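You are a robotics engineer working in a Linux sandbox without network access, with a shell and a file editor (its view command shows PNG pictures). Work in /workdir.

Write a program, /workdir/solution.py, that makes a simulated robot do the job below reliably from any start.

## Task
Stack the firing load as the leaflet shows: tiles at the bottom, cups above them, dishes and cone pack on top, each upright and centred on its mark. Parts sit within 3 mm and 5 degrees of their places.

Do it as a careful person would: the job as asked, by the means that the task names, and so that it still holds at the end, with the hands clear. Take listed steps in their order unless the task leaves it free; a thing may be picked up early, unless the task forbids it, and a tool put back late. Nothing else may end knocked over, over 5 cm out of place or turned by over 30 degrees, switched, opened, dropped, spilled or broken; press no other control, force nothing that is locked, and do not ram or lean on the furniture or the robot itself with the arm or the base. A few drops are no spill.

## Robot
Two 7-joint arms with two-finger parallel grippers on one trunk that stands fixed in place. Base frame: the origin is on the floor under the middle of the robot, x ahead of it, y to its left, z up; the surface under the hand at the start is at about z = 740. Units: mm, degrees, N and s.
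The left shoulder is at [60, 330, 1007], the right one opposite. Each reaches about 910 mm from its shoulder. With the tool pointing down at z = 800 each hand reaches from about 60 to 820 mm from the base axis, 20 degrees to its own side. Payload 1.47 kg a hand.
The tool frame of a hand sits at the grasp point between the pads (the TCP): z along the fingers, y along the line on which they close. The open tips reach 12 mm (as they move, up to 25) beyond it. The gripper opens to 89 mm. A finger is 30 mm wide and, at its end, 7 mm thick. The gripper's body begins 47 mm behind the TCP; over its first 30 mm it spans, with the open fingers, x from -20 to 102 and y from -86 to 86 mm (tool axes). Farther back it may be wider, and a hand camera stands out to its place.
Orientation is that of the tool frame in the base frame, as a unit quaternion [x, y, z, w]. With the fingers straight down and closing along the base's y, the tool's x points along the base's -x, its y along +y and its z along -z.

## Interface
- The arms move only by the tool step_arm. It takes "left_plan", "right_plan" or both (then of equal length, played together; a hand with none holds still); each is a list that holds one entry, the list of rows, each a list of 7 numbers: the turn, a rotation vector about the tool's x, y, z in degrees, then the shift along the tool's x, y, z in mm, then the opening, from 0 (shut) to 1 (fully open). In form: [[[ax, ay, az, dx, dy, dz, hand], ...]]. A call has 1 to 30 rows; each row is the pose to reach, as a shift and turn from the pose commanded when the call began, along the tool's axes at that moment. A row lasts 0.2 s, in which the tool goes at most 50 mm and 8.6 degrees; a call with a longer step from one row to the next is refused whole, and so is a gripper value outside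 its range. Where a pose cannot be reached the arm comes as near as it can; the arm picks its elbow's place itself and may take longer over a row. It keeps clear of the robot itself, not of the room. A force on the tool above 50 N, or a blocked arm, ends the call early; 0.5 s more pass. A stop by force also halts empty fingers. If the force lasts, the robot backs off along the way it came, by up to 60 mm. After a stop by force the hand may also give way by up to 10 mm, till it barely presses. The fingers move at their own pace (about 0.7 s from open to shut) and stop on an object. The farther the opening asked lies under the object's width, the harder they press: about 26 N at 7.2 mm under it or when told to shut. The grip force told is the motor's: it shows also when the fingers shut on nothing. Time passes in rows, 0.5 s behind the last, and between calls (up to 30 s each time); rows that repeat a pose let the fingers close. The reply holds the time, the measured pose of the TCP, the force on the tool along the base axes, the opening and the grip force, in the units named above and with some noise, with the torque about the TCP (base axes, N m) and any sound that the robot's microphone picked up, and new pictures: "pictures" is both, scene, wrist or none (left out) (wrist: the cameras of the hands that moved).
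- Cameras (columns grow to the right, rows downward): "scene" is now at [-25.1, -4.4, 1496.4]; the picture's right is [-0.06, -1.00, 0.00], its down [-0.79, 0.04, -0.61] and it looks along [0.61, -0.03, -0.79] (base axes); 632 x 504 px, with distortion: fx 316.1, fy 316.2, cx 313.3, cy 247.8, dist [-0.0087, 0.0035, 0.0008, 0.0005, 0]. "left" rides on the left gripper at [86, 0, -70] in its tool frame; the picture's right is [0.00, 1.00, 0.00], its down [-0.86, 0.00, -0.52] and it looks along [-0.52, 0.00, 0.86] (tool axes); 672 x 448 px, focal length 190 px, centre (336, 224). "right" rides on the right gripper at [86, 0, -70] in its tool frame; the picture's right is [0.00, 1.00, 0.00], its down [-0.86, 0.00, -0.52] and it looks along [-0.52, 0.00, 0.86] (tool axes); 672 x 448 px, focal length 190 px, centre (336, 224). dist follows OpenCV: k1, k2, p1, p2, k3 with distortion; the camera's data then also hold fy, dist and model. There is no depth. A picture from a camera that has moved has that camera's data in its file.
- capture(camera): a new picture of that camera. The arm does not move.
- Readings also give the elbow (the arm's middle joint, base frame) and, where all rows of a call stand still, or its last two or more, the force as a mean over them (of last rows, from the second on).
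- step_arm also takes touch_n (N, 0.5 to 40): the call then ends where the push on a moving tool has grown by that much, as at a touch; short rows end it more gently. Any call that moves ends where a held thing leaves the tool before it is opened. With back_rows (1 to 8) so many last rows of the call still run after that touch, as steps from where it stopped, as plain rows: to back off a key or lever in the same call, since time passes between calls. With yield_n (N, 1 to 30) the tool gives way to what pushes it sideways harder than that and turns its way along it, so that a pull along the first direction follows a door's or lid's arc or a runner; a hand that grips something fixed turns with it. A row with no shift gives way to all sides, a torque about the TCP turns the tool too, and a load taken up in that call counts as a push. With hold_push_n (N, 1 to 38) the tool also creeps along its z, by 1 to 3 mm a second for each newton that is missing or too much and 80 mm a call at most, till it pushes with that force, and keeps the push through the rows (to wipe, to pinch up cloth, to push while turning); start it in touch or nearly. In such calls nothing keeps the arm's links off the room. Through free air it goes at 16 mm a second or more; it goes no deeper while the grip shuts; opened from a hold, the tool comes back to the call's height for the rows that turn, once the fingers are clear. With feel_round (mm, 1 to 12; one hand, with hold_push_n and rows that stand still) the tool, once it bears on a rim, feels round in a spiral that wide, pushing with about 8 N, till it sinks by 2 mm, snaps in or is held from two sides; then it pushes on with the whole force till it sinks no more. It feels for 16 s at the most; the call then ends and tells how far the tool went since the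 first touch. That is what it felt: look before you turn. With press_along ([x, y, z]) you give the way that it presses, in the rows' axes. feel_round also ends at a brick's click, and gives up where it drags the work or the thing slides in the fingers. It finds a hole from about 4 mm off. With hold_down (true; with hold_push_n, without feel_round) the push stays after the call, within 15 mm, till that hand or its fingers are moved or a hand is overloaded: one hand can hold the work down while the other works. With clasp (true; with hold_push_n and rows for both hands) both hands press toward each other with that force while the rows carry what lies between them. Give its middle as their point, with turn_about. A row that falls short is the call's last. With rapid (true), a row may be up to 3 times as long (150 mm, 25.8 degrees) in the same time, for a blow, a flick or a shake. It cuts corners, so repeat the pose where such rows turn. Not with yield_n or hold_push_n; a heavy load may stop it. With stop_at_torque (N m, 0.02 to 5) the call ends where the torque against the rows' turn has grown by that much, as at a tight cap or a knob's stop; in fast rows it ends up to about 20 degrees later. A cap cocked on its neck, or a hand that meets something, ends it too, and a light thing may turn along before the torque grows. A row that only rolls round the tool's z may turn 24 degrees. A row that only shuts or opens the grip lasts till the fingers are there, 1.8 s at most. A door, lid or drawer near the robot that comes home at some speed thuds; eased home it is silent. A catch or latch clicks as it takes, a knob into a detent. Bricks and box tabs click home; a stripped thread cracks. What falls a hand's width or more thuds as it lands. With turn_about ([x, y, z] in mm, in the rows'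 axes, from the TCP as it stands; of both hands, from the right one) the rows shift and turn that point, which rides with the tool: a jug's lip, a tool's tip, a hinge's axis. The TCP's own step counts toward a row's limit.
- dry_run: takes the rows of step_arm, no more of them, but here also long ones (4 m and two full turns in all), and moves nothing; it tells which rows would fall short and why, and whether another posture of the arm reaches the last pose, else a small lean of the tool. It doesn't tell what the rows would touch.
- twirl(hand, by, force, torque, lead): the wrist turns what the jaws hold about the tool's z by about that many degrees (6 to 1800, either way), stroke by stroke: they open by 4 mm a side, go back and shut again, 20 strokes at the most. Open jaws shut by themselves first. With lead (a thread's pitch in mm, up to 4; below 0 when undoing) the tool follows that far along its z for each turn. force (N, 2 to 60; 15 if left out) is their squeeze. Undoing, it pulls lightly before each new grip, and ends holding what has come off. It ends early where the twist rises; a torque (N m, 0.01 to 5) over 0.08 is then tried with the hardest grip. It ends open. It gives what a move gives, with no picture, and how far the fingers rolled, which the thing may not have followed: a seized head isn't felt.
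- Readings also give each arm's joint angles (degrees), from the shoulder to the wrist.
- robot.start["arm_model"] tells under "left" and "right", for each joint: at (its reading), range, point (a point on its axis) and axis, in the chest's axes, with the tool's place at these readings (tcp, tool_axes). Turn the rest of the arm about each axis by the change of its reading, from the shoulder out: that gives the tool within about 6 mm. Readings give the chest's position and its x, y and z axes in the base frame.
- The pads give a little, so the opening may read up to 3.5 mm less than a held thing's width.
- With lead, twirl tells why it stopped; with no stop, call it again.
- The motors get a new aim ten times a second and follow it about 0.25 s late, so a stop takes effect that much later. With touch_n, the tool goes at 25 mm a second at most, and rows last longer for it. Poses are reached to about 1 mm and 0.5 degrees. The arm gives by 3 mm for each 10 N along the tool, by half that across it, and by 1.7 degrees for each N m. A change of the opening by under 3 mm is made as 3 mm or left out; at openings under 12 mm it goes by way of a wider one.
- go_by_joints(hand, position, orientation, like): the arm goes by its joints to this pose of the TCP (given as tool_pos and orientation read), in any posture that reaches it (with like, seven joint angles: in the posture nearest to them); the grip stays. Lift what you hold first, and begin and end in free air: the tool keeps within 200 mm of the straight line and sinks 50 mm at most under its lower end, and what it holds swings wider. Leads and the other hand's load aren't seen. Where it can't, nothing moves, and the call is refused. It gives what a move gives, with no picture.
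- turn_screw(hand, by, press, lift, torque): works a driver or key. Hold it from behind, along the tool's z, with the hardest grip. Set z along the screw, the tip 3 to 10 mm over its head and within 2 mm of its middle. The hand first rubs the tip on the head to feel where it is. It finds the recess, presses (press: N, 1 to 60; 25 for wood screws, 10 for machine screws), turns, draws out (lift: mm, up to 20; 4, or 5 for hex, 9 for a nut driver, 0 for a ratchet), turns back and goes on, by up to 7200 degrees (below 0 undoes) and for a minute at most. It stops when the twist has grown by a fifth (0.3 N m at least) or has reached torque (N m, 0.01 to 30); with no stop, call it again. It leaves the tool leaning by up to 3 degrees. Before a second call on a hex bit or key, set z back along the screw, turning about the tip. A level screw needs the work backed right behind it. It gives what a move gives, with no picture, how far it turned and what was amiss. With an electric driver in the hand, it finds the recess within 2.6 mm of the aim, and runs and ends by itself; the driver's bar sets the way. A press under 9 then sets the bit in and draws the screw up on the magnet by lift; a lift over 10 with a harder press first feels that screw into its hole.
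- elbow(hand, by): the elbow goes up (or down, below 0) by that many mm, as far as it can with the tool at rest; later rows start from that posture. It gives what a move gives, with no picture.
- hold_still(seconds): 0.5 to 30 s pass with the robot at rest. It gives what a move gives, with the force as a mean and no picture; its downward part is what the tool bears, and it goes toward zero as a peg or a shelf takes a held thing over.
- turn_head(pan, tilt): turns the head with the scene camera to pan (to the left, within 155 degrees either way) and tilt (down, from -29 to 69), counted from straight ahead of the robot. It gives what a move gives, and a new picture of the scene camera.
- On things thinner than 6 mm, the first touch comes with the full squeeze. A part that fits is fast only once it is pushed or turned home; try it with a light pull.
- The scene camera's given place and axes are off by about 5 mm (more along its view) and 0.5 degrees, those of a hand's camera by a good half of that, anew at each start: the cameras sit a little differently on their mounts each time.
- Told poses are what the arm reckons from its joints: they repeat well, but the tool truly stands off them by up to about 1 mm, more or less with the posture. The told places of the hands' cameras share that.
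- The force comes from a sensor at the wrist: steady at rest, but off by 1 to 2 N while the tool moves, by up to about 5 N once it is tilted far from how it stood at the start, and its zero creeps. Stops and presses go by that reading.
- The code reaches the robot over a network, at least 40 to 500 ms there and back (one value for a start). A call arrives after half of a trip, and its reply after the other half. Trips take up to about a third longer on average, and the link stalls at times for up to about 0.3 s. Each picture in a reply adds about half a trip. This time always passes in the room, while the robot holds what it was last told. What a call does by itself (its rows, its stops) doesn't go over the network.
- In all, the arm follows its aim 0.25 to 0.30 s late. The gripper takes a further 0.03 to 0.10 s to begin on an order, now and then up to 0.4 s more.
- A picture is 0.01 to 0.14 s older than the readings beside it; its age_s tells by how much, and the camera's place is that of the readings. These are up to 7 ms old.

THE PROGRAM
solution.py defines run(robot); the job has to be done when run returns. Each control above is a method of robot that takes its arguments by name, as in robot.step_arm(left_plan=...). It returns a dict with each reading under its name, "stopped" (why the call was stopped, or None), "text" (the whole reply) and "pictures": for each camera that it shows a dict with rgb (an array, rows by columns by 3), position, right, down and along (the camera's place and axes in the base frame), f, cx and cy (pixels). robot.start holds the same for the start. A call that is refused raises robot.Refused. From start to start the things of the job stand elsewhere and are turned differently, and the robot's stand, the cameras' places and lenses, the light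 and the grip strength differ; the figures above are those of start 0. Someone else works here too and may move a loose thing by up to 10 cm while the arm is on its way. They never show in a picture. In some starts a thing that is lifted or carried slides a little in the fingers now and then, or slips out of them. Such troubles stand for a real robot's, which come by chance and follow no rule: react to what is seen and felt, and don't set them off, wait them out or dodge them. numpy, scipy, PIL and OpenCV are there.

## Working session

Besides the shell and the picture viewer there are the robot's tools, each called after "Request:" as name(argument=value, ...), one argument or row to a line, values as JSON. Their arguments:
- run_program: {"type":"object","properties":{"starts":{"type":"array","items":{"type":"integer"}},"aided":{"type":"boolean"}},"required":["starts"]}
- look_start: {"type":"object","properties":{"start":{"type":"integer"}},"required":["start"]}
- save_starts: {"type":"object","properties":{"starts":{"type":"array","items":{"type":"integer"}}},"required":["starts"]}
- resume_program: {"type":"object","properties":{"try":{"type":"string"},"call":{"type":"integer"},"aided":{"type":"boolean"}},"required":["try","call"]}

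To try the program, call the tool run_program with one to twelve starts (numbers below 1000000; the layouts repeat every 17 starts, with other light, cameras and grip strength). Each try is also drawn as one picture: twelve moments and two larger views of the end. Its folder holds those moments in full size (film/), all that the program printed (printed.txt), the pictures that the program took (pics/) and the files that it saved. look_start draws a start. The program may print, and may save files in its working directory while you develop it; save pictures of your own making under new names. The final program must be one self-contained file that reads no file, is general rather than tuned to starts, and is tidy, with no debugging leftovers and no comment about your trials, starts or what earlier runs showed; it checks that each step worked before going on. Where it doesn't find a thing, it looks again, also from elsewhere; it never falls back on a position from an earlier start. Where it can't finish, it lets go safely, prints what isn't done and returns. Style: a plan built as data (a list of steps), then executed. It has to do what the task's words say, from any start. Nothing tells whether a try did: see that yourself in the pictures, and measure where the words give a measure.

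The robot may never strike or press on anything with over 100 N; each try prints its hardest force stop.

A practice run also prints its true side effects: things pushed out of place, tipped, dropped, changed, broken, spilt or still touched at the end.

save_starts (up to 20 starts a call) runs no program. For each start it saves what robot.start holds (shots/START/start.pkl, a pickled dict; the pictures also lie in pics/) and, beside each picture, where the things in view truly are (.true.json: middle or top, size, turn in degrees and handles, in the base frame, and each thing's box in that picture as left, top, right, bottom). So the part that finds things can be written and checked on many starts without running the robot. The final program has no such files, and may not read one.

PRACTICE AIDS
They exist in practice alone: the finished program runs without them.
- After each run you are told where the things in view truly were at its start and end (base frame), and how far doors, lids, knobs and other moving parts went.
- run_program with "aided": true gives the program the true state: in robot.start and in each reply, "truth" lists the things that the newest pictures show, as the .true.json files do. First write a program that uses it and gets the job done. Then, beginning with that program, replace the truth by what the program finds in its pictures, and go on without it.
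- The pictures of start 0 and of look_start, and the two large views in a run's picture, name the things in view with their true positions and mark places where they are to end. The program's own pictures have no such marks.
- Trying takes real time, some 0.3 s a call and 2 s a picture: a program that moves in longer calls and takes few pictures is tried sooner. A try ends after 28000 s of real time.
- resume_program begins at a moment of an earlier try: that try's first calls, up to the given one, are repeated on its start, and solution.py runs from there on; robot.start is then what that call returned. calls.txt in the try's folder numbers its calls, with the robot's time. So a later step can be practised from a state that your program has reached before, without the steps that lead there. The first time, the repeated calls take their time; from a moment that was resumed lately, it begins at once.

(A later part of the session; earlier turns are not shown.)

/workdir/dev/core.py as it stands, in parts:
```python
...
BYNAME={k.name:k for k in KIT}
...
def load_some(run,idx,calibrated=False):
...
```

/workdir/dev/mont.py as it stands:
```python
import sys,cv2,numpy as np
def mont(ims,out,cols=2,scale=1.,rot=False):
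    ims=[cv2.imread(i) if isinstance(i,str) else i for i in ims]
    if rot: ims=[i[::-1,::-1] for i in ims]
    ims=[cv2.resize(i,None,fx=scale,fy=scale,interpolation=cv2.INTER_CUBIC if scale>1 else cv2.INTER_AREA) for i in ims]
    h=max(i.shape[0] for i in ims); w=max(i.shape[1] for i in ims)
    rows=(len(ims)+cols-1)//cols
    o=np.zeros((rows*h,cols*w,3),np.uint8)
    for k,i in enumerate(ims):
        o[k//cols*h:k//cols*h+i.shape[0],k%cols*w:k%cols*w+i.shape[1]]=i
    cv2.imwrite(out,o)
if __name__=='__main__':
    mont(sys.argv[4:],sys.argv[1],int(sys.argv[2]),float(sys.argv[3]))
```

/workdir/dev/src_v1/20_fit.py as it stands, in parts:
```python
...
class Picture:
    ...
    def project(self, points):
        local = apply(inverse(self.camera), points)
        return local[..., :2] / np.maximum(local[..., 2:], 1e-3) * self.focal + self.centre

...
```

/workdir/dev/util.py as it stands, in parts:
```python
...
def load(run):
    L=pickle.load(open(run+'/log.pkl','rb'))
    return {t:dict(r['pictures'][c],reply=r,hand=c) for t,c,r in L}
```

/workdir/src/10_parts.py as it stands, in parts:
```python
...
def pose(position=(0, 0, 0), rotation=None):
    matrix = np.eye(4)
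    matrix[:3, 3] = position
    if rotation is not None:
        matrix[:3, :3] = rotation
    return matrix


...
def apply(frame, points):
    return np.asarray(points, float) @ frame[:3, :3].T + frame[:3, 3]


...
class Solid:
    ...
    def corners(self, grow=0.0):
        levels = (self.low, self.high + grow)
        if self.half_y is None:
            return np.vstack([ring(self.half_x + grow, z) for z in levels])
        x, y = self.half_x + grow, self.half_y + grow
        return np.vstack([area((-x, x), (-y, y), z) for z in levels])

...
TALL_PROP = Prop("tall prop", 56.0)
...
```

```bash
cd /workdir && cat dev/core.py dev/det.py dev/dry.py dev/holds.py dev/inhand.py dev/placed.py dev/show.py dev/snaps.py dev/tables.py; ls runs | tail -70; ls runs/012_start34; du -sh runs
```

```text
import glob,sys,os
_ns=globals()
for _f in sorted(glob.glob('/workdir/src/*.py')):
    exec(compile(open(_f).read(),_f,'exec'),_ns)
import pickle
sys.path.insert(0,'/workdir/dev')
from mont import mont
def overlay(pic,kind,frame,others=(),half=None,size=396,flip=True):
    u,v=pic.project(apply(frame,[0,0,kind.height/2]))
    if half is None: half=int(max(20,1.25*np.abs(pic.project(apply(frame,np.vstack([s.corners() for s in kind.solids])))-(u,v)).max()))
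    half=min(half,300)
    s=size/(2*half); u0,v0=u-half,v-half
    M=np.array([[s,0,-u0*s],[0,s,-v0*s]])
    im=cv2.warpAffine(np.ascontiguousarray(pic.rgb[:,:,::-1]),M,(size,size),flags=cv2.INTER_CUBIC)
    t=Trace(pic,kind,frame,others,3.)
    if len(t.local):
        off,w=t.peaks(1.)
        for p,o,ww in zip(t.pixels,off,w):
            q=(p-(u0,v0))*s
            cv2.circle(im,(int(q[0]*16),int(q[1]*16)),20,(0,255,0) if abs(o)<.9 and ww>.4 else (0,0,255),-1,cv2.LINE_AA,4)
    return np.ascontiguousarray(im[::-1,::-1]) if flip else im
import json
KINDS={'bottom kiln shelf':BASE,'slotted kiln shelf':SHELF,'short kiln prop':SHORT_PROP,'tall kiln prop':TALL_PROP,'unfired pink tile':TILE,'unfired teal cup':CUP,'unfired yellow dish':DISH,'cone pack':CONES}
def true_things(s):
    from lay import truth
    return [Thing(KINDS[t['name']],upright(t['centre'][0],t['centre'][1],740,t['yaw'])) for t in truth(s)]
class FakeRobot:
    def __init__(s,start): s.start=start
def start_pics(s):
    d=pickle.load(open(f'/workdir/shots/{s}/start.pkl','rb')); r=FakeRobot(d)
    return [Hand(r,h).picture(d['pictures'][h]) for h in('left','right')]+[Picture(d['pictures']['scene'],np.zeros(6))]
SHOTS=sorted(int(x) for x in os.listdir('/workdir/shots'))
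np.set_printoptions(precision=2,suppress=True,linewidth=200)
def note(*a): print(*[('%.2f'%x if isinstance(x,(float,np.floating)) else x) for x in a],flush=True)
def snap(*a,**k): pass
def tag(p,*a): return p
def true_of(*a): return ''
def check_stock(*a): pass
def true_hold(*a): pass
def report(*a): pass
BYNAME={k.name:k for k in KIT}
def load_log(run):
    d=pickle.load(open(run+'/log.pkl','rb')); r=FakeRobot(pickle.load(open('/workdir/shots/0/start.pkl','rb')))
    H={h:Hand(r,h) for h in('left','right')}; out=[]
    for i,e in enumerate(d['log']):
        h=H[e['hand']]; h.pose,h.opening=e['tool'],e['opening']; T=e['told']
        p=h.picture(dict(rgb=cv2.imdecode(e['png'],1),f=e['focal'][0],cx=336,cy=224,position=T[:3,3],right=T[:3,0],down=T[:3,1],along=T[:3,2]))
        p.entry=e; p.index=i; p.things=[Thing(BYNAME[n],P) for n,P,s in e['things']]; out.append(p); h.mount[:]=e['mount']
    return out,H
def load_some(run,idx,calibrated=False):
    d=pickle.load(open(run+'/log.pkl','rb')); r=FakeRobot(pickle.load(open('/workdir/shots/0/start.pkl','rb')))
    H={h:Hand(r,h) for h in('left','right')}; out=[]
    for i in idx:
        e=d['log'][i]
        h=H[e['hand']]; h.pose,h.opening=e['tool'],e['opening']; T=e['told']
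        p=h.picture(dict(rgb=cv2.imdecode(e['png'],1),f=e['focal'][0],cx=336,cy=224,position=T[:3,3],right=T[:3,0],down=T[:3,1],along=T[:3,2]))
        p.entry=e; p.index=i; p.truth=e.get('truth'); p.things=[Thing(BYNAME[n],P) for n,P,s in e['things']]; out.append(p)
        if calibrated: h.mount[:]=e['mount']
    return out,H
def survey_runs():
    return sorted(glob.glob('/workdir/runs/010_*')+glob.glob('/workdir/runs/011_*'),key=lambda r:int(r.split('start')[-1]))
import sys; sys.path.insert(0,'/workdir/dev')
from core import *
import core,time,collections
cv2.setNumThreads(1)
log=[]
core.note=lambda *a:log.append(a)
runs=survey_runs()
if len(sys.argv)>1: runs=runs[int(sys.argv[1])::int(sys.argv[2])]
for run in runs:
    P,H=load_some(run,range(12)); s=int(run.split('start')[-1]); T=true_things(s%17)
    t0=time.process_time(); log.clear()
    S=Survey(P,740.); sh=S.find({BASE:1,SHELF:2},740.)
    z=calibrate(P,sh,sh,740.)
    S=Survey(P,z,sh)
    for g in ((CUP,DISH,TILE,CONES),(TALL_PROP,SHORT_PROP)): S.find({k:KIT[k] for k in g},z)
    top,B=S.surroundings()
    err=[]
    for f in S.things:
        t=min((t for t in T if t.kind is f.kind),key=lambda t:gap(t.pose,f.pose))
        err.append((gap(t.pose,f.pose),abs(wrap(yaw_of(t.pose)-yaw_of(f.pose),f.kind.symmetry)) if f.kind.symmetry else 0))
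    print('==',s,'z %.1f'%z,len(S.things),'%.1fs'%(time.process_time()-t0),'worst',np.max(err,0))
    out=[]
    for k in KIT:
        tr=[];fa=[]
        for a in log:
            if a[0]=='  candidate' and a[1]==k.name:
                d=min(np.linalg.norm(t.pose[:2,3]-a[3][:2]) for t in T if t.kind is k)
                (tr if d<9 else fa).append((round(a[2],2),round(a[5],2)))
        out.append('%s %s/%s'%(k.name[:5],min(tr,key=sum) if tr else None,max(fa,key=sum) if fa else ''))
    print('   ',*out)
    im=cv2.applyColorMap(np.clip(B*1.5,0,255).astype(np.uint8),cv2.COLORMAP_JET); im[top]=(80,80,80)
    for t in S.things: cv2.polylines(im,[cv2.convexHull(to_cells(apply(t.pose,t.kind.solids[0].corners())).astype(np.int32))],True,(255,255,255))
    cv2.imwrite('dev/bulk%02d.png'%s,im.transpose(1,0,2)[::-1,::-1])
import sys; sys.path.insert(0,'/workdir/dev')
from core import *
import core,time
L=[]
core.note=lambda *a:L.append(a)
def play(self,frames,**o):
    if 'touch_n' in o and self.held: frames=[shifted(frames[-1],8*UP)]
    self.pose=self.aim=frames[-1]; self.stopped=None
    self.opening=self.asked if self.asked>0 else W[0]
    sp=min(self.spare_reach(f) for f in frames)
    if sp<0: print('   REACH',self.name,round(sp),frames[-1][:3,3])
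    if self.held: H.append(max((f@self.in_hand)[2,3] for f in frames)-740)
    return True
W=[0];H=[]
Hand.play=play; Hand.look=lambda s:None; Hand.cramped=False
Job.measure=lambda *a,**k:True
Job.check_hold=lambda *a:None
Job.confirm=lambda *a:None
_pick=Job.pick
def pick(self,thing,route):
    W[0]=thing.kind.grip_width; H.clear(); _pick(self,thing,route)
Job.pick=pick
for s in [int(a) for a in sys.argv[1:]]:
    d=pickle.load(open('/workdir/dev/table%02d.pkl'%s,'rb'))
    job=Job(FakeRobot(pickle.load(open('/workdir/shots/0/start.pkl','rb'))))
    T=job.table; T.z,T.top,T.bulk=d['z'],d['top'],d['bulk']; T.things=[Thing(BYNAME[n],P) for n,P in d['things']]
    job.base=next(t for t in T.things if t.kind is BASE)
    for h in job.hands: h.pose=h.aim=job.station(h,*PARKED)
    t0=time.process_time(); out=[]
    try:
        while len(job.done)<len(PLAN):
            step=next(x for x in PLAN if x not in job.done); L.clear()
            job.place(step) if isinstance(step,Place) else job.review(step)
            for a in L:
                if a[0]=='=====': out.append('%s%.1f/%d/h%d'%(a[2][0],a[3],a[4],max(H)))
            if step.words.startswith('the check'): job.look_round(VIEWS); job.look_round(OTHER_VIEWS)
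    except Setback as e: print('SETBACK',step.words,e)
    print(s,'%.0fs'%(time.process_time()-t0),*out)
import sys,pickle,numpy as np
sys.path.insert(0,'/workdir/dev')
from core import *
HALF={BASE:10,SHELF:5,SHORT_PROP:21,TALL_PROP:36,TILE:4.2,CUP:22,DISH:10,CONES:18}
def carries(run):
    log=pickle.load(open(run+'/log.pkl','rb'))['log']; cur=None
    for i,e in enumerate(log):
        if e['tag']=='gripped': cur=[]; kind=BYNAME[e['things'][e['thing']][0]]
        if cur is None: continue
        ts=[t for t in e['truth'] if KINDS.get(t['name']) is kind]
        if ts:
            t=min(ts,key=lambda t:np.linalg.norm(t['centre']-e['tool'][:3,3]))
            cur.append((i,e['tag'],apply(inverse(e['tool']),t['centre']),t['tilt'],e['opening'],t,e))
        if e['tag'] in('down','dropped'): yield kind,cur; cur=None
if __name__=='__main__':
  for run in sys.argv[1:]:
    n=0
    for kind,c in carries(run):
        n+=1
        d=np.array([x[2]-c[0][2] for x in c])
        if np.abs(d).max()>2.1 or max(x[3] for x in c)>1:
            print(run[-7:],n,kind.name,c[0][0],c[0][6]['hand'][0],'lean%d'%tilt_of(c[0][6]['tool']@pose(rotation=FINGERS_DOWN)),'w%.1f'%c[0][4],*['| %s %s t%d w%.1f'%(x[1][:4],np.round(x[2]-c[0][2],1),x[3],x[4]) for x in c[1:]])
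import sys; sys.path.insert(0,'/workdir/dev')
from core import *
from holds import carries
import collections
cv2.setNumThreads(1)
def hold_fit(kind,tool,in_hand,p,spans=(4.,7.,8.)):
    ax=tool[:3,:3]
    tw=np.array([[*ax[:,0],0,0,0],[*ax[:,2],0,0,0],[0,0,0,*ax[:,1]]])
    f=fit(kind,tool@in_hand,[p],tw,spans)
    return inverse(tool)@f.pose,f
rows=collections.defaultdict(list)
for run in sys.argv[1:]:
    P,H=load_log(run)
    for kind,c in carries(run):
        ih=c[1][6]['in_hand']
        ref,f0=hold_fit(kind,c[0][6]['tool'],ih,P[c[0][0]])
        mid=np.array([0,0,kind.height/2])
        for x in c[1:]:
            if x[1] not in('lifted','over','aligned','down'): continue
            now,f=hold_fit(kind,x[6]['tool'],ih,P[x[0]])
            d=apply(now,mid)-apply(ref,mid); da=apply(now,mid)-apply(ih,mid); tr=x[2]-c[0][2]
            rows[kind.name].append((run[-2:],x[0],x[1],d[0],d[2],da[0],da[2],np.linalg.norm(turn_between(ih,now)),tr[0],tr[2],x[3],f.match))
for k,R in rows.items():
    A=np.array([r[3:] for r in R]); still=np.abs(A[:,6])<2.1
    print(k,len(R),'diff sd',A[still,:2].std(0),'abs mean',A[still,2:4].mean(0),'sd',A[still,2:4].std(0),'max',np.abs(A[still,2:5]).max(0),'match min',A[still,-1].min().round(2))
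    for r,a in zip(R,A):
        if abs(a[6])>=2.1 and r[2] in('over','aligned'): print('    ',r[:3],'diff',a[:2].round(1),'abs',a[2:5].round(1),'true',a[5:8].round(1),a[-1].round(2))
import sys; sys.path.insert(0,'/workdir/dev')
from core import *
import collections
HALF={BASE:10,SHELF:5,SHORT_PROP:21,TALL_PROP:36,TILE:4.2,CUP:22,DISH:10,CONES:18}
cv2.setNumThreads(1)
R=collections.defaultdict(list)
for run in sys.argv[1:]:
    P,H=load_log(run)
    txt=open(run+'/printed.txt').read()
    slid=[int(l.split('pic ')[1].split()[0]) for l in txt.splitlines() if l.startswith('SLID')]
    for p in P:
        e=p.entry
        if e['tag'] not in('after','down','review','aligned'): continue
        T=[(KINDS[t['name']],t) for t in e['truth'] if t['name'] in KINDS]
        # uppermost true shelf of the stack
        base=next(t for t in p.things if t.kind is BASE)
        sh=[(k,t) for k,t in T if isinstance(k,Shelf) and np.linalg.norm(t['centre'][:2]-base.pose[:2,3])<8 and t['tilt']<2]
        if not sh: continue
        if e['tag']=='review': things=[t for t in p.things if gap(t.pose,base.pose)<100 and not isinstance(t.kind,Shelf) and t.pose[2,3]>max(s[1]['centre'][2] for s in sh)]
        else: things=[p.things[e['thing']]]
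        for th in things:
            kind=th.kind
            if kind is SHELF: continue
            k,s=max(sh,key=lambda a:a[1]['centre'][2])
            ts=[t for kk,t in T if kk is kind and np.linalg.norm(t['centre'][:2]-e['tool'][:2,3])<130 and t['centre'][2]>s['centre'][2]]
            if not ts: continue
            shelf=max((t for t in p.things if isinstance(t.kind,Shelf) and gap(t.pose,base.pose)<8),key=lambda t:t.pose[2,3])
            if abs(shelf.pose[2,3]+HALF[shelf.kind]-s['centre'][2])>3: continue
            t=min(ts,key=lambda t:np.linalg.norm(t['centre'][:2]-(th.pose[:2,3] if e['tag']!='aligned' else e['tool'][:2,3])))
            S=upright(*s['centre'],s['yaw']); 
            if abs(wrap(s['yaw']-yaw_of(shelf.pose)))>5: continue
            loc=apply(inverse(S),t['centre'])[:2]
            spots=np.array(list(RINGS)+[RECTANGLE]+list(PEGS)); spot=spots[np.linalg.norm(spots-loc,axis=1).argmin()]
            err=e['tool'][:3,:3].T@S[:3,:3]@[*(loc-spot),0]
            if e['tag'] in('down','aligned'):
                if not any(0<=p.index-i<6 for i in slid): R[kind.name,e['tag']+' true'].append(err[:2])
            if e['tag']=='aligned': continue
            others=[o for o in p.things if o is not th]
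            f=fit(kind,th.pose,[p],spans=(4,4,2),others=others)
            g=fit(shelf.kind,shelf.pose,[p],spans=(4,4,2),others=[o for o in p.things if o is not shelf])
            if f.seen<0.2: continue
            m=apply(inverse(g.pose),f.pose[:3,3])[:2]
            R[kind.name,e['tag']+' meas-true'].append([*(e['tool'][:3,:3].T@S[:3,:3]@[*(m-loc),0])[:2]])
for k in sorted(R):
    A=np.array(R[k]); print(k,len(A),'mean',A.mean(0),'sd',A.std(0),'max',np.abs(A).max(0))
import sys; sys.path.insert(0,'/workdir/dev')
from core import *
kind=BYNAME[sys.argv[1]]; tags=sys.argv[2].split(','); ims=[]
for run in sys.argv[3:]:
    P,H=load_log(run)
    for p in P:
        e=p.entry
        if e['tag'] not in tags: continue
        if e['tag']=='review': ths=[t for t in p.things if t.kind is kind and t.pose[2,3]>745+(40 if kind is TALL_PROP else 0)][:1]
        else: ths=[t for t in [p.things[e['thing']]] if t.kind is kind]
        for th in ths:
            others=[o for o in p.things if o is not th]
            F=e['tool']@e['in_hand'] if e['tag'] in('lifted','over','aligned') else th.pose
            f=fit(kind,F,[p],spans=(4,4,2),others=others)
            im=overlay(p,kind,f.pose,others,size=300); cv2.putText(im,'%s %s %.2f'%(run[-2:],e['tag'],f.match),(2,14),0,.5,(255,0,0)); ims.append(im)
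mont(ims[:18],'dev/a.png',6,1)
import sys,pickle,cv2; sys.path.insert(0,'/workdir/dev')
from mont import mont
d=pickle.load(open(sys.argv[1]+'/log.pkl','rb'))
ims=[]
for a in sys.argv[2:]:
    if a[0]=='p': ims.append(cv2.imdecode(d['log'][int(a[1:])]['png'],1)[::-1,::-1,::-1])
    elif '-' in a: ims+=[cv2.imdecode(s,1) for s in d['snaps'][int(a.split('-')[0]):int(a.split('-')[1])+1]]
    else: ims.append(cv2.imdecode(d['snaps'][int(a)],1))
mont(ims,'/workdir/dev/a.png',min(len(ims),2 if sys.argv[2][0]=='p' else 6),1)
import sys; sys.path.insert(0,'/workdir/dev')
from core import *
import core
core.note=lambda *a:None
out={}
for run in survey_runs()[int(sys.argv[1])::2]:
    P,H=load_some(run,range(12)); s=int(run.split('start')[-1])
    S=Survey(P,740.); sh=S.find({BASE:1,SHELF:2},740.)
    z=calibrate(P,sh,sh,740.)
    S=Survey(P,z,sh)
    for g in ((CUP,DISH,TILE,CONES),(TALL_PROP,SHORT_PROP)): S.find({k:KIT[k] for k in g},z)
    top,B=S.surroundings()
    pickle.dump(dict(z=z,things=[(t.kind.name,t.pose) for t in S.things],top=top,bulk=B),open('/workdir/dev/table%02d.pkl'%s,'wb'))
002_start1
003_start0
004_start0
006_start0
007_start0
008_start0
009_start21
009_start33
010_start1
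010_start2
010_start3
010_start5
011_start10
011_start11
011_start12
011_start13
011_start14
011_start15
011_start16
011_start4
011_start6
011_start7
011_start8
011_start9
012_start34
012_start35
012_start36
012_start37
012_start38
012_start39
012_start40
012_start41
012_start42
012_start43
012_start44
012_start45
013_start0
014_start0
015_start34
calls.txt
film
film.png
log.pkl
notes.txt
pics
printed.txt
solution.py
2.4G	runs
```

View /workdir/start0/pics/000_scene.png

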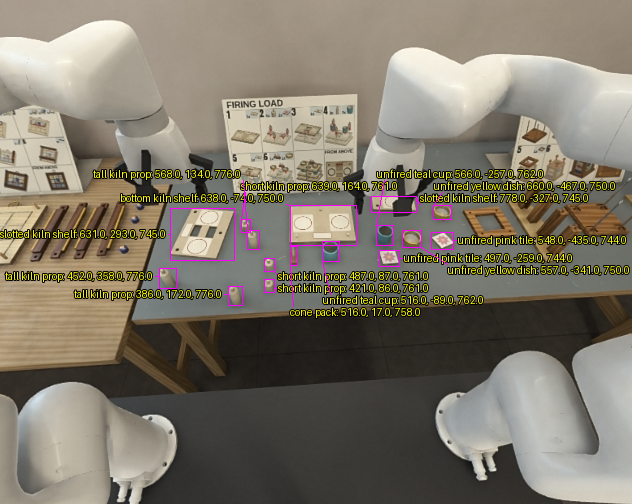

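```bash
cd /workdir && for s in 34 37 38 39 40 43 45; do echo "== $s"; cut -c1-170 runs/012_start$s/printed.txt | head -24; done; cat dev/ex7.py
```

```text
== 34
SETBACK the first tile on the bottom shelf - the tile is not between the fingers
SLID tile pic 38 over [ 1.2 -2.   2.1] 1 88.0
SLID slotted shelf pic 122 over [ 2.  -1.   6.9] 8 88.0
SLID slotted shelf pic 123 aligned [0.6 0.4 0.2] 8 88.0
SETBACK the cone pack on the top shelf - the fingers met something on the way down to the cone pack
SETBACK the cone pack on the top shelf - the fingers met something on the way down to the cone pack
SETBACK the cone pack on the top shelf - the fingers met something on the way down to the cone pack
DONE 14 of 18
cpu 83 pictures 153
== 37
SETBACK the third short prop on its peg - the short prop is not where it was
SETBACK the first cup on the middle shelf - the right hand stopped on its way: stopped in row 4 (right hand): the held thing left the tool; the commanded pose is now the 
UNFOUND unfired teal cup [498.0, -202.0, 762.0] -30.0 87 119
UNFOUND unfired teal cup [498.0, -202.0, 762.0] -30.0 87 119
SLID cup pic 104 over [ 0.2 -1.7 22.4] 1 -117.0
SETBACK the second cup on the middle shelf - no cup is to be seen
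UNFOUND unfired teal cup [498.0, -202.0, 762.0] -30.0 87 229
UNFOUND unfired teal cup [498.0, -202.0, 762.0] -30.0 87 229
SETBACK the second cup on the middle shelf - no cup is to be seen
UNFOUND unfired teal cup [498.0, -202.0, 762.0] -30.0 87 229
UNFOUND unfired teal cup [498.0, -202.0, 762.0] -30.0 87 229
SETBACK the second cup on the middle shelf - no cup is to be seen
DONE 8 of 18
cpu 168 pictures 148
== 38
SLID tile pic 16 over [ 0.8 -1.9  3.7] 1 -77.0
OFF the second tile on the bottom shelf [ 0.8 -3.1 -0. ] 0 [0.6 0. ]
EARLY short prop then -0.39999999999997726 [0.1 0.1 0.7]
SLID short prop pic 42 aligned [ 0.8 -2.2 -1.7] 0 -53.0
SLID cup pic 75 over [-0.2 -2.9 -1. ] 0 32.0
SLID tall prop pic 83 over [ 0.3 -2.5 -1.6] 1 90.0
SLID tall prop pic 92 aligned [ 0.9 -2.4 -1.5] 0 -126.0
RELAY slotted shelf [ 685.99 -182.39  739.8 ] [600.  -80.  739.8] 0.0 1.0526729466047346
SLID dish pic 130 lifted [ 3.   0.1 -0.8] 0 154.0
SLID dish pic 138 lifted [ 3.8 -1.  -0.7] 0 -180.0
REOPENED the first dish on the top shelf True (2.5851826468432035, 0.0)
REOPENED the second dish on the top shelf True (3.33911030231908, 0.0)
SETBACK the check of the top shelf - something is off its place
UNFOUND unfired yellow dish [619.0, 230.0, 866.0] 153.0 0 999
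UNFOUND unfired yellow dish [648.0, 119.0, 866.0] -151.0 0 999
UNFOUND unfired yellow dish [619.0, 230.0, 866.0] 153.0 0 999
UNFOUND unfired yellow dish [648.0, 119.0, 866.0] -151.0 0 999
SETBACK the first dish on the top shelf - no dish is to be seen
UNFOUND unfired yellow dish [619.0, 230.0, 866.0] 153.0 0 999
UNFOUND unfired yellow dish [648.0, 119.0, 866.0] -151.0 0 999
UNFOUND unfired yellow dish [619.0, 230.0, 866.0] 153.0 0 999
UNFOUND unfired yellow dish [648.0, 119.0, 866.0] -151.0 0 999
SETBACK the first dish on the top shelf - no dish is to be seen
UNFOUND unfired yellow dish [619.0, 230.0, 866.0] 153.0 0 999
== 39
OFF the first cup on the middle shelf [ 2.5 -0.8 -0.7] 0 [1. 0.]
OFF the second tall prop on its spigot [ 3.2  0.5 -0.7] 0 [2.1 0. ]
SLID slotted shelf pic 108 over [-1.6 -0.1  3.9] 1 -167.0
OFF the second dish on the top shelf [ 2.3 -1.  -0.7] 0 [1.3 0. ]
REOPENED the cone pack on the top shelf True (2.5459217983295273, 1.9925798920757813)
SETBACK the check of the top shelf - something is off its place
UNFOUND cone pack [523.0, -118.0, 874.0] -166.0 0 999
UNFOUND cone pack [523.0, -118.0, 874.0] -166.0 0 999
SETBACK the cone pack on the top shelf - no cone pack is to be seen
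UNFOUND cone pack [523.0, -118.0, 874.0] -166.0 0 999
UNFOUND cone pack [523.0, -118.0, 874.0] -166.0 0 999
SETBACK the cone pack on the top shelf - no cone pack is to be seen
UNFOUND cone pack [523.0, -118.0, 874.0] -166.0 0 999
UNFOUND cone pack [523.0, -118.0, 874.0] -166.0 0 999
SETBACK the cone pack on the top shelf - no cone pack is to be seen
DONE 16 of 18
cpu 122 pictures 198
== 40
SLID slotted shelf pic 58 over [-0.3  0.5  3.6] 0 -8.0
SETBACK the cone pack on the top shelf - no hand can bring the cone pack to its place
SETBACK the cone pack on the top shelf - no hand can bring the cone pack to its place
SETBACK the cone pack on the top shelf - no hand can bring the cone pack to its place
DONE 14 of 18
cpu 69 pictures 136
== 43
EARLY tall prop then -0.10000000000013642 [-0.2  0.2  1.4]
OFF the top shelf on the tall props [ -1.4  12.4 -10.3] 12 [0. 0.]
SETBACK the cone pack on the top shelf - the stack is not where it was
Traceback (most recent call last):
  File "solution.py", line 1504, in run
    job.place(step) if isinstance(step, Place) else job.review(step)
    ~~~~~~~~~^^^^^^
  File "solution.py", line 1463, in place
    self.measure_stack([picture])
    ~~~~~~~~~~~~~~~~~~^^^^^^^^^^^
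  File "solution.py", line 1309, in measure_stack
    raise Setback("the stack is not where it was")
<run_path>.Setback: the stack is not where it was

During handling of the above exception, another exception occurred:

Traceback (most recent call last):
  File "solution.py", line 1595, in run
    try: _run(robot)
         ~~~~^^^^^^^
  File "solution.py", line 1510, in run
    job.recover()
    ~~~~~~~~~~~^^
  File "solution.py", line 1494, in recover
== 45
EARLY short prop then 0.8000000000000682 [ 0.  -0.3  1. ]
SETBACK the second cup on the middle shelf - the cup is not where it was
SLID tall prop pic 97 aligned [ 0.9 -0.1  3.6] 0 -11.0
SLID tall prop pic 112 over [0.3 0.2 4.3] 0 90.0
EARLY tall prop then -0.3396197666038461 [ 0.4 -0.9  0.7]
SLID slotted shelf pic 123 over [ 1.3 -0.5  5.4] 0 -108.0
SLID cone pack pic 131 over [ 1.5 -0.8  3.1] 1 -107.0
SETBACK the first dish on the top shelf - the left hand has no free way
Traceback (most recent call last):
  File "solution.py", line 1504, in run
    job.place(step) if isinstance(step, Place) else job.review(step)
    ~~~~~~~~~^^^^^^
  File "solution.py", line 1453, in place
    self.pick(thing, route)
    ~~~~~~~~~^^^^^^^^^^^^^^
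  File "solution.py", line 1383, in pick
    self.travel(hand, shifted(grip(), hover_height(kind) * UP))
    ~~~~~~~~~~~^^^^^^^^^^^^^^^^^^^^^^^^^^^^^^^^^^^^^^^^^^^^^^^^
  File "solution.py", line 1221, in travel
    hand.go(*way(hand, target, Relief(self.table, [hand.held])))
             ~~~^^^^^^^^^^^^^^^^^^^^^^^^^^^^^^^^^^^^^^^^^^^^^^^
  File "solution.py", line 1126, in way
    raise Setback(f"the {hand.name} hand has no free way")
<run_path>.Setback: the left hand has no free way
def _run(robot):
    s0=_pk.load(open('/workdir/shots/0/start.pkl','rb')) if 'arm_model' not in robot.start else {}
    print(sorted(robot.start.keys()))
    for k,v in s0.items(): robot.start.setdefault(k,v)
    job=Job(robot); L,R=job.hands
    L.read(robot.hold_still(seconds=0.5)); L.aim=L.pose; L.asked=36.
    def probe(x,y,yaw,z0,z1):
        L.go(pose((x,y,z0),tool_axes(yaw,0)),speed=12.)
        ok=L.move(pose((x,y,z1),tool_axes(yaw,0)),speed=2.,touch_n=3.)
        print('yaw',yaw,'x',x,'y',y,'free' if ok else 'TOUCH',L.pose[:3,3].round(1),L.force)
        L.go(pose((x,y,z0),tool_axes(yaw,0)),speed=12.)
    probe(517,17,0,810,768)
    probe(505,17,0,810,768)
    L.go(pose((500,-74,823),tool_axes(0,0)))
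    for x in (505,511,517,523,529): probe(x,-74,0,810,768)
    L.go(pose((470,-74,823),tool_axes(0,0)))
    L.go(pose((470,-74,823),tool_axes(90,0)))
    for x in (484,492): probe(x,-74,90,823,768)
```

```bash
cd /workdir && OMP_NUM_THREADS=1 python3 dev/holds.py runs/012_start* | cut -c1-260; sed -n 1,40p runs/012_start35/calls.txt | cut -c1-200; tail -3 runs/012_start35/calls.txt | cut -c1-200
```

```text
start34 2 tile 36 r lean0 w46.0 | lift [0.8 0.1 0.5] t0 w46.0 | over [0.6 0.1 3.1] t1 w46.0 | alig [0.1 0.4 3.2] t1 w46.0 | down [0.6 0.7 2.7] t1 w46.0
start34 12 slotted shelf 120 l lean14 w23.9 | lift [ 0.4  0.3 -0. ] t0 w23.9 | over [2.3 0.1 7. ] t8 w23.9 | alig [2.9 0.5 7.2] t8 w23.9 | down [1.1 0.3 5.8] t1 w23.9
start37 7 cup 77 r lean0 w44.9 | lift [ 0.8 -1.   0.2] t0 w44.9 | drop [ 58.9 -85.6  70.9] t87 w24.8
start37 8 cup 102 r lean0 w45.2 | lift [-0.1  0.   0. ] t0 w45.2 | over [ 0.3 -1.2 21.8] t1 w45.2 | alig [-0.1 -1.4 21. ] t1 w45.2 | down [ 0.3 -0.8 21.8] t1 w45.2
start38 1 tile 14 l lean0 w45.8 | lift [0.7 0.  1.3] t0 w45.8 | over [0.7 0.4 4.7] t1 w45.5 | alig [0.3 0.3 5.4] t1 w45.1 | down [-0.3  0.5  4.9] t1 w45.1
start38 4 short prop 39 l lean0 w23.4 | lift [ 0.5 -0.  -0.6] t0 w23.4 | over [ 1.7 -2.7 -0.9] t0 w23.4 | alig [ 1.7 -2.8 -1.5] t0 w23.4 | down [ 1.8 -1.7 -1.5] t0 w23.4
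start38 6 slotted shelf 57 l lean0 w24.1 | lift [ 0.2 -0.4  0.5] t0 w24.1 | over [1.9 0.  0.3] t0 w24.1 | alig [2.7 0.9 0. ] t0 w24.1 | down [2.9 0.3 0.8] t0 w24.1
start38 9 tall prop 81 l lean0 w24.1 | lift [0.8 0.  0. ] t0 w24.1 | over [-0.5 -1.1 -1.4] t1 w24.1 | alig [-0.2 -2.1 -0.6] t0 w24.1 | down [-0.2 -0.9 -0.8] t0 w24.1
start38 14 cone pack 121 l lean0 w17.8 | lift [-0.1  0.9  0.4] t0 w17.8 | over [1.2 2.6 1.4] t0 w17.8 | alig [1.1 2.9 1.3] t1 w17.8 | down [0.7 2.  1.3] t0 w17.8
start39 12 slotted shelf 106 l lean0 w24.1 | lift [-0.2  0.1  0.1] t0 w24.1 | over [-2.1  2.6  3.2] t1 w24.1 | alig [-2.5  2.2  3.3] t1 w24.1 | down [-2.5  2.3  3.8] t0 w24.1
start40 6 slotted shelf 56 l lean0 w24.0 | lift [ 0.2 -0.4  0.6] t0 w24.0 | over [-0.1  0.2  2.9] t0 w24.0 | alig [-0.   0.2  2.2] t0 w24.0 | down [-0.  -0.2  2.7] t0 w24.0
start41 5 short prop 46 l lean0 w24.0 | lift [ 0.1 -0.1  0.1] t0 w24.0 | over [ 1.5 -0.5 -0.4] t2 w24.0 | alig [ 1.4 -1.  -0.1] t2 w24.0 | down [ 0.9 -0.7  0.3] t2 w24.0
start41 11 tall prop 96 l lean0 w24.0 | lift [ 0.3 -0.2 -0.1] t0 w24.0 | over [0.4 0.3 3.4] t0 w23.6 | alig [0.7 0.3 3.4] t0 w23.6 | down [ 1.2 -0.6  3.4] t0 w23.6
start41 14 dish 135 r lean0 w52.0 | lift [ 0.3 -0.2  0.6] t0 w52.0 | over [ 0.8 -0.3 -3.1] t1 w51.6 | alig [ 0.  -0.2 -2.6] t1 w51.6 | down [ 0.2 -0.1 -3.4] t1 w51.6
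start45 2 tile 22 l lean0 w45.9 | lift [ 0.1 -0.2  1.1] t0 w45.9 | over [ 1.6 -0.2 -0.2] t0 w45.9 | alig [ 1.6 -0.3  0.6] t0 w45.9 | down [ 2.2 -0.4 -0. ] t0 w45.9
start45 9 tall prop 94 l lean0 w24.1 | lift [-0.2 -0.6  0.3] t0 w24.1 | over [0.4 0.3 0. ] t0 w24.1 | alig [ 1.  -0.4  3.1] t0 w23.5 | down [0.4 0.1 3.7] t0 w23.5
start45 11 tall prop 110 l lean0 w23.5 | lift [-0.1  0.3  0.3] t0 w23.5 | over [-0.7  0.   3.8] t0 w23.5 | alig [-1.   0.7  4.5] t0 w23.5 | stuc [-1.   0.7  3.8] t0 w23.5 | down [-1.1  0.4  4. ] t0 w23.5
start45 12 slotted shelf 121 l lean0 w24.1 | lift [ 0.5  0.3 -0.5] t0 w24.1 | over [3.  0.5 4.9] t0 w24.1 | alig [2.9 0.1 4.7] t0 w24.1 | down [2.4 0.3 4.8] t0 w24.1
start45 13 cone pack 129 l lean14 w18.0 | lift [-0.2 -0.2 -0.5] t0 w18.0 | over [ 2.5 -0.3  2.8] t1 w18.0 | alig [ 2.6 -0.5  2.8] t1 w18.0 | down [ 2.6 -0.8  3. ] t1 w18.0
1 4.7 s go_by_joints
2 9.1 s go_by_joints
3 11.9 s step_arm
4 12.0 s capture
5 16.7 s step_arm
6 16.9 s capture
7 22.3 s step_arm
8 22.4 s capture
9 27.5 s step_arm
10 27.6 s capture
11 34.5 s step_arm
12 36.2 s step_arm
13 36.3 s capture
14 42.6 s step_arm
15 42.7 s capture
16 48.2 s step_arm
17 50.9 s step_arm
18 51.0 s capture
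19 55.2 s step_arm
20 55.4 s capture
21 60.8 s step_arm
22 61.0 s capture
23 66.0 s step_arm
24 66.2 s capture
25 73.2 s step_arm
26 74.9 s step_arm
27 75.0 s capture
28 81.3 s step_arm
29 81.4 s capture
30 116.8 s step_arm
31 123.8 s step_arm
32 125.1 s step_arm
33 125.3 s capture
34 126.6 s step_arm
35 128.9 s step_arm
36 129.0 s capture
37 130.9 s step_arm
38 131.0 s capture
39 132.5 s step_arm
40 132.6 s capture
389 740.3 s step_arm
390 740.5 s capture
391 746.5 s step_arm
```

```bash
cd /workdir && ls runs/012_start35/film | head -30; tail -5 runs/012_start35/printed.txt | cut -c1-200; ls runs/012_start35/pics | head -5; OMP_NUM_THREADS=1 python3 dev/placed.py runs/012_start*
```

```text
00_0s.png
01_27s.png
02_55s.png
03_81s.png
04_139s.png
05_182s.png
06_251s.png
07_316s.png
08_394s.png
09_494s.png
10_618s.png
11_747s.png
REOPENED the first cup on the middle shelf True (2.6980617063473846, 0.0)
SETBACK the check of the middle shelf - something is off its place
OFF the top shelf on the tall props [ 1.9  1.8 -0.1] 0 [2.2 0.2]
DONE 18 of 18
cpu 70 pictures 160
000_left.json
000_left.png
000_right.json
000_right.png
000_scene.json
('cone pack', 'after meas-true') 8 mean [-0.87  0.06] sd [0.68 0.74] max [1.66 1.27]
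('cone pack', 'aligned true') 7 mean [ 0.19 -0.28] sd [0.39 1.06] max [0.79 2.35]
('cone pack', 'down meas-true') 8 mean [-0.84  0.46] sd [0.51 1.88] max [1.52 5.27]
('cone pack', 'down true') 7 mean [ 0.47 -0.29] sd [0.68 1.05] max [1.72 2.35]
('cone pack', 'review meas-true') 14 mean [-2.18 -0.11] sd [1.58 1.12] max [7.34 2.39]
('cup', 'after meas-true') 24 mean [0.31 0.34] sd [0.6  0.35] max [1.65 0.99]
('cup', 'aligned true') 22 mean [-0.58 -0.36] sd [1.05 0.63] max [3.1  2.19]
('cup', 'down meas-true') 24 mean [0.43 0.28] sd [0.77 0.4 ] max [2.67 0.85]
('cup', 'down true') 22 mean [-0.62 -0.27] sd [1.09 0.71] max [3.1  2.19]
('cup', 'review meas-true') 48 mean [ 0.31 -0.01] sd [0.53 0.51] max [1.67 1.2 ]
('dish', 'after meas-true') 14 mean [ 0.49 -0.08] sd [0.64 0.43] max [1.61 0.9 ]
('dish', 'aligned true') 11 mean [-0.65  0.02] sd [0.65 0.78] max [1.34 1.29]
('dish', 'down meas-true') 14 mean [ 0.51 -0.07] sd [0.83 0.58] max [1.75 1.42]
('dish', 'down true') 11 mean [-0.78  0.11] sd [0.7  0.95] max [1.96 1.98]
('dish', 'review meas-true') 28 mean [0.35 0.1 ] sd [0.49 0.48] max [1.54 1.37]
('short prop', 'after meas-true') 36 mean [ 0.7  -0.19] sd [0.88 1.33] max [2.26 5.37]
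('short prop', 'aligned true') 35 mean [-0.46 -0.16] sd [0.7  0.74] max [1.63 1.97]
('short prop', 'down meas-true') 36 mean [ 0.7  -0.16] sd [1.14 0.51] max [3.92 1.02]
('short prop', 'down true') 35 mean [-0.45  0.09] sd [0.74 0.61] max [1.85 1.41]
('short prop', 'review meas-true') 72 mean [ 0.64 -0.06] sd [1.34 0.94] max [10.11  4.64]
('tall prop', 'after meas-true') 33 mean [ 0.09 -0.23] sd [0.68 0.52] max [1.7  1.34]
('tall prop', 'aligned true') 28 mean [-0.22 -0.08] sd [0.8  0.52] max [1.52 1.05]
('tall prop', 'down meas-true') 33 mean [0.55 0.01] sd [0.9  0.51] max [3.48 1.39]
('tall prop', 'down true') 28 mean [-0.24 -0.07] sd [0.79 0.64] max [1.52 1.9 ]
('tall prop', 'review meas-true') 70 mean [0.61 0.08] sd [0.74 0.65] max [3.48 2.14]
('tile', 'after meas-true') 24 mean [ 0.18 -0.01] sd [0.54 0.46] max [1.25 1.09]
('tile', 'aligned true') 22 mean [-0.24 -0.05] sd [0.64 0.57] max [2.13 1.13]
('tile', 'down meas-true') 24 mean [ 0.09 -0.12] sd [0.6  0.48] max [1.41 0.87]
('tile', 'down true') 22 mean [-0.27  0.  ] sd [0.76 0.74] max [2.13 1.92]
('tile', 'review meas-true') 48 mean [0.22 0.1 ] sd [0.5  0.48] max [1.39 1.34]
```

```bash
cd /workdir && cat > dev/raw.py <<'E'
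import sys; sys.path.insert(0,'/workdir/dev')
from core import *
kind=BYNAME[sys.argv[1]]; tags=sys.argv[2].split(','); ims=[]
for run in sys.argv[3:]:
    d=pickle.load(open(run+'/log.pkl','rb'))['log']
    idx=[i for i,e in enumerate(d) if e['tag'] in tags]
    P,H=load_some(run,idx,True)
    for p in P:
        e=p.entry
        if e['tag']=='review': ths=[t for t in p.things if t.kind is kind and t.pose[2,3]>745+(40 if kind is TALL_PROP else 0)][:1]
        else: ths=[t for t in [p.things[e['thing']]] if t.kind is kind]
        for th in ths:
            F=e['tool']@e['in_hand'] if e['tag'] in('lifted','over','aligned') else th.pose
            u,v=p.project(apply(F,[0,0,kind.height/2])); half=int(1.5*np.abs(p.project(apply(F,np.vstack([s.corners() for s in kind.solids])))-(u,v)).max()); s=200/half
            im=cv2.warpAffine(np.ascontiguousarray(p.rgb[:,:,::-1]),np.array([[s,0,-(u-half)*s],[0,s,-(v-half)*s]]),(400,400),flags=cv2.INTER_CUBIC)[::-1,::-1].copy()
            cv2.putText(im,'%s %s %d'%(run[-2:],e['tag'],p.index),(2,14),0,.5,(255,0,0)); ims.append(im)
mont(ims[:12],'dev/a.png',4,1)
E
OMP_NUM_THREADS=1 python3 dev/raw.py "cone pack" hover,down,after,review runs/012_start35 runs/012_start39 runs/012_start41
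```

```text
(no output)
```

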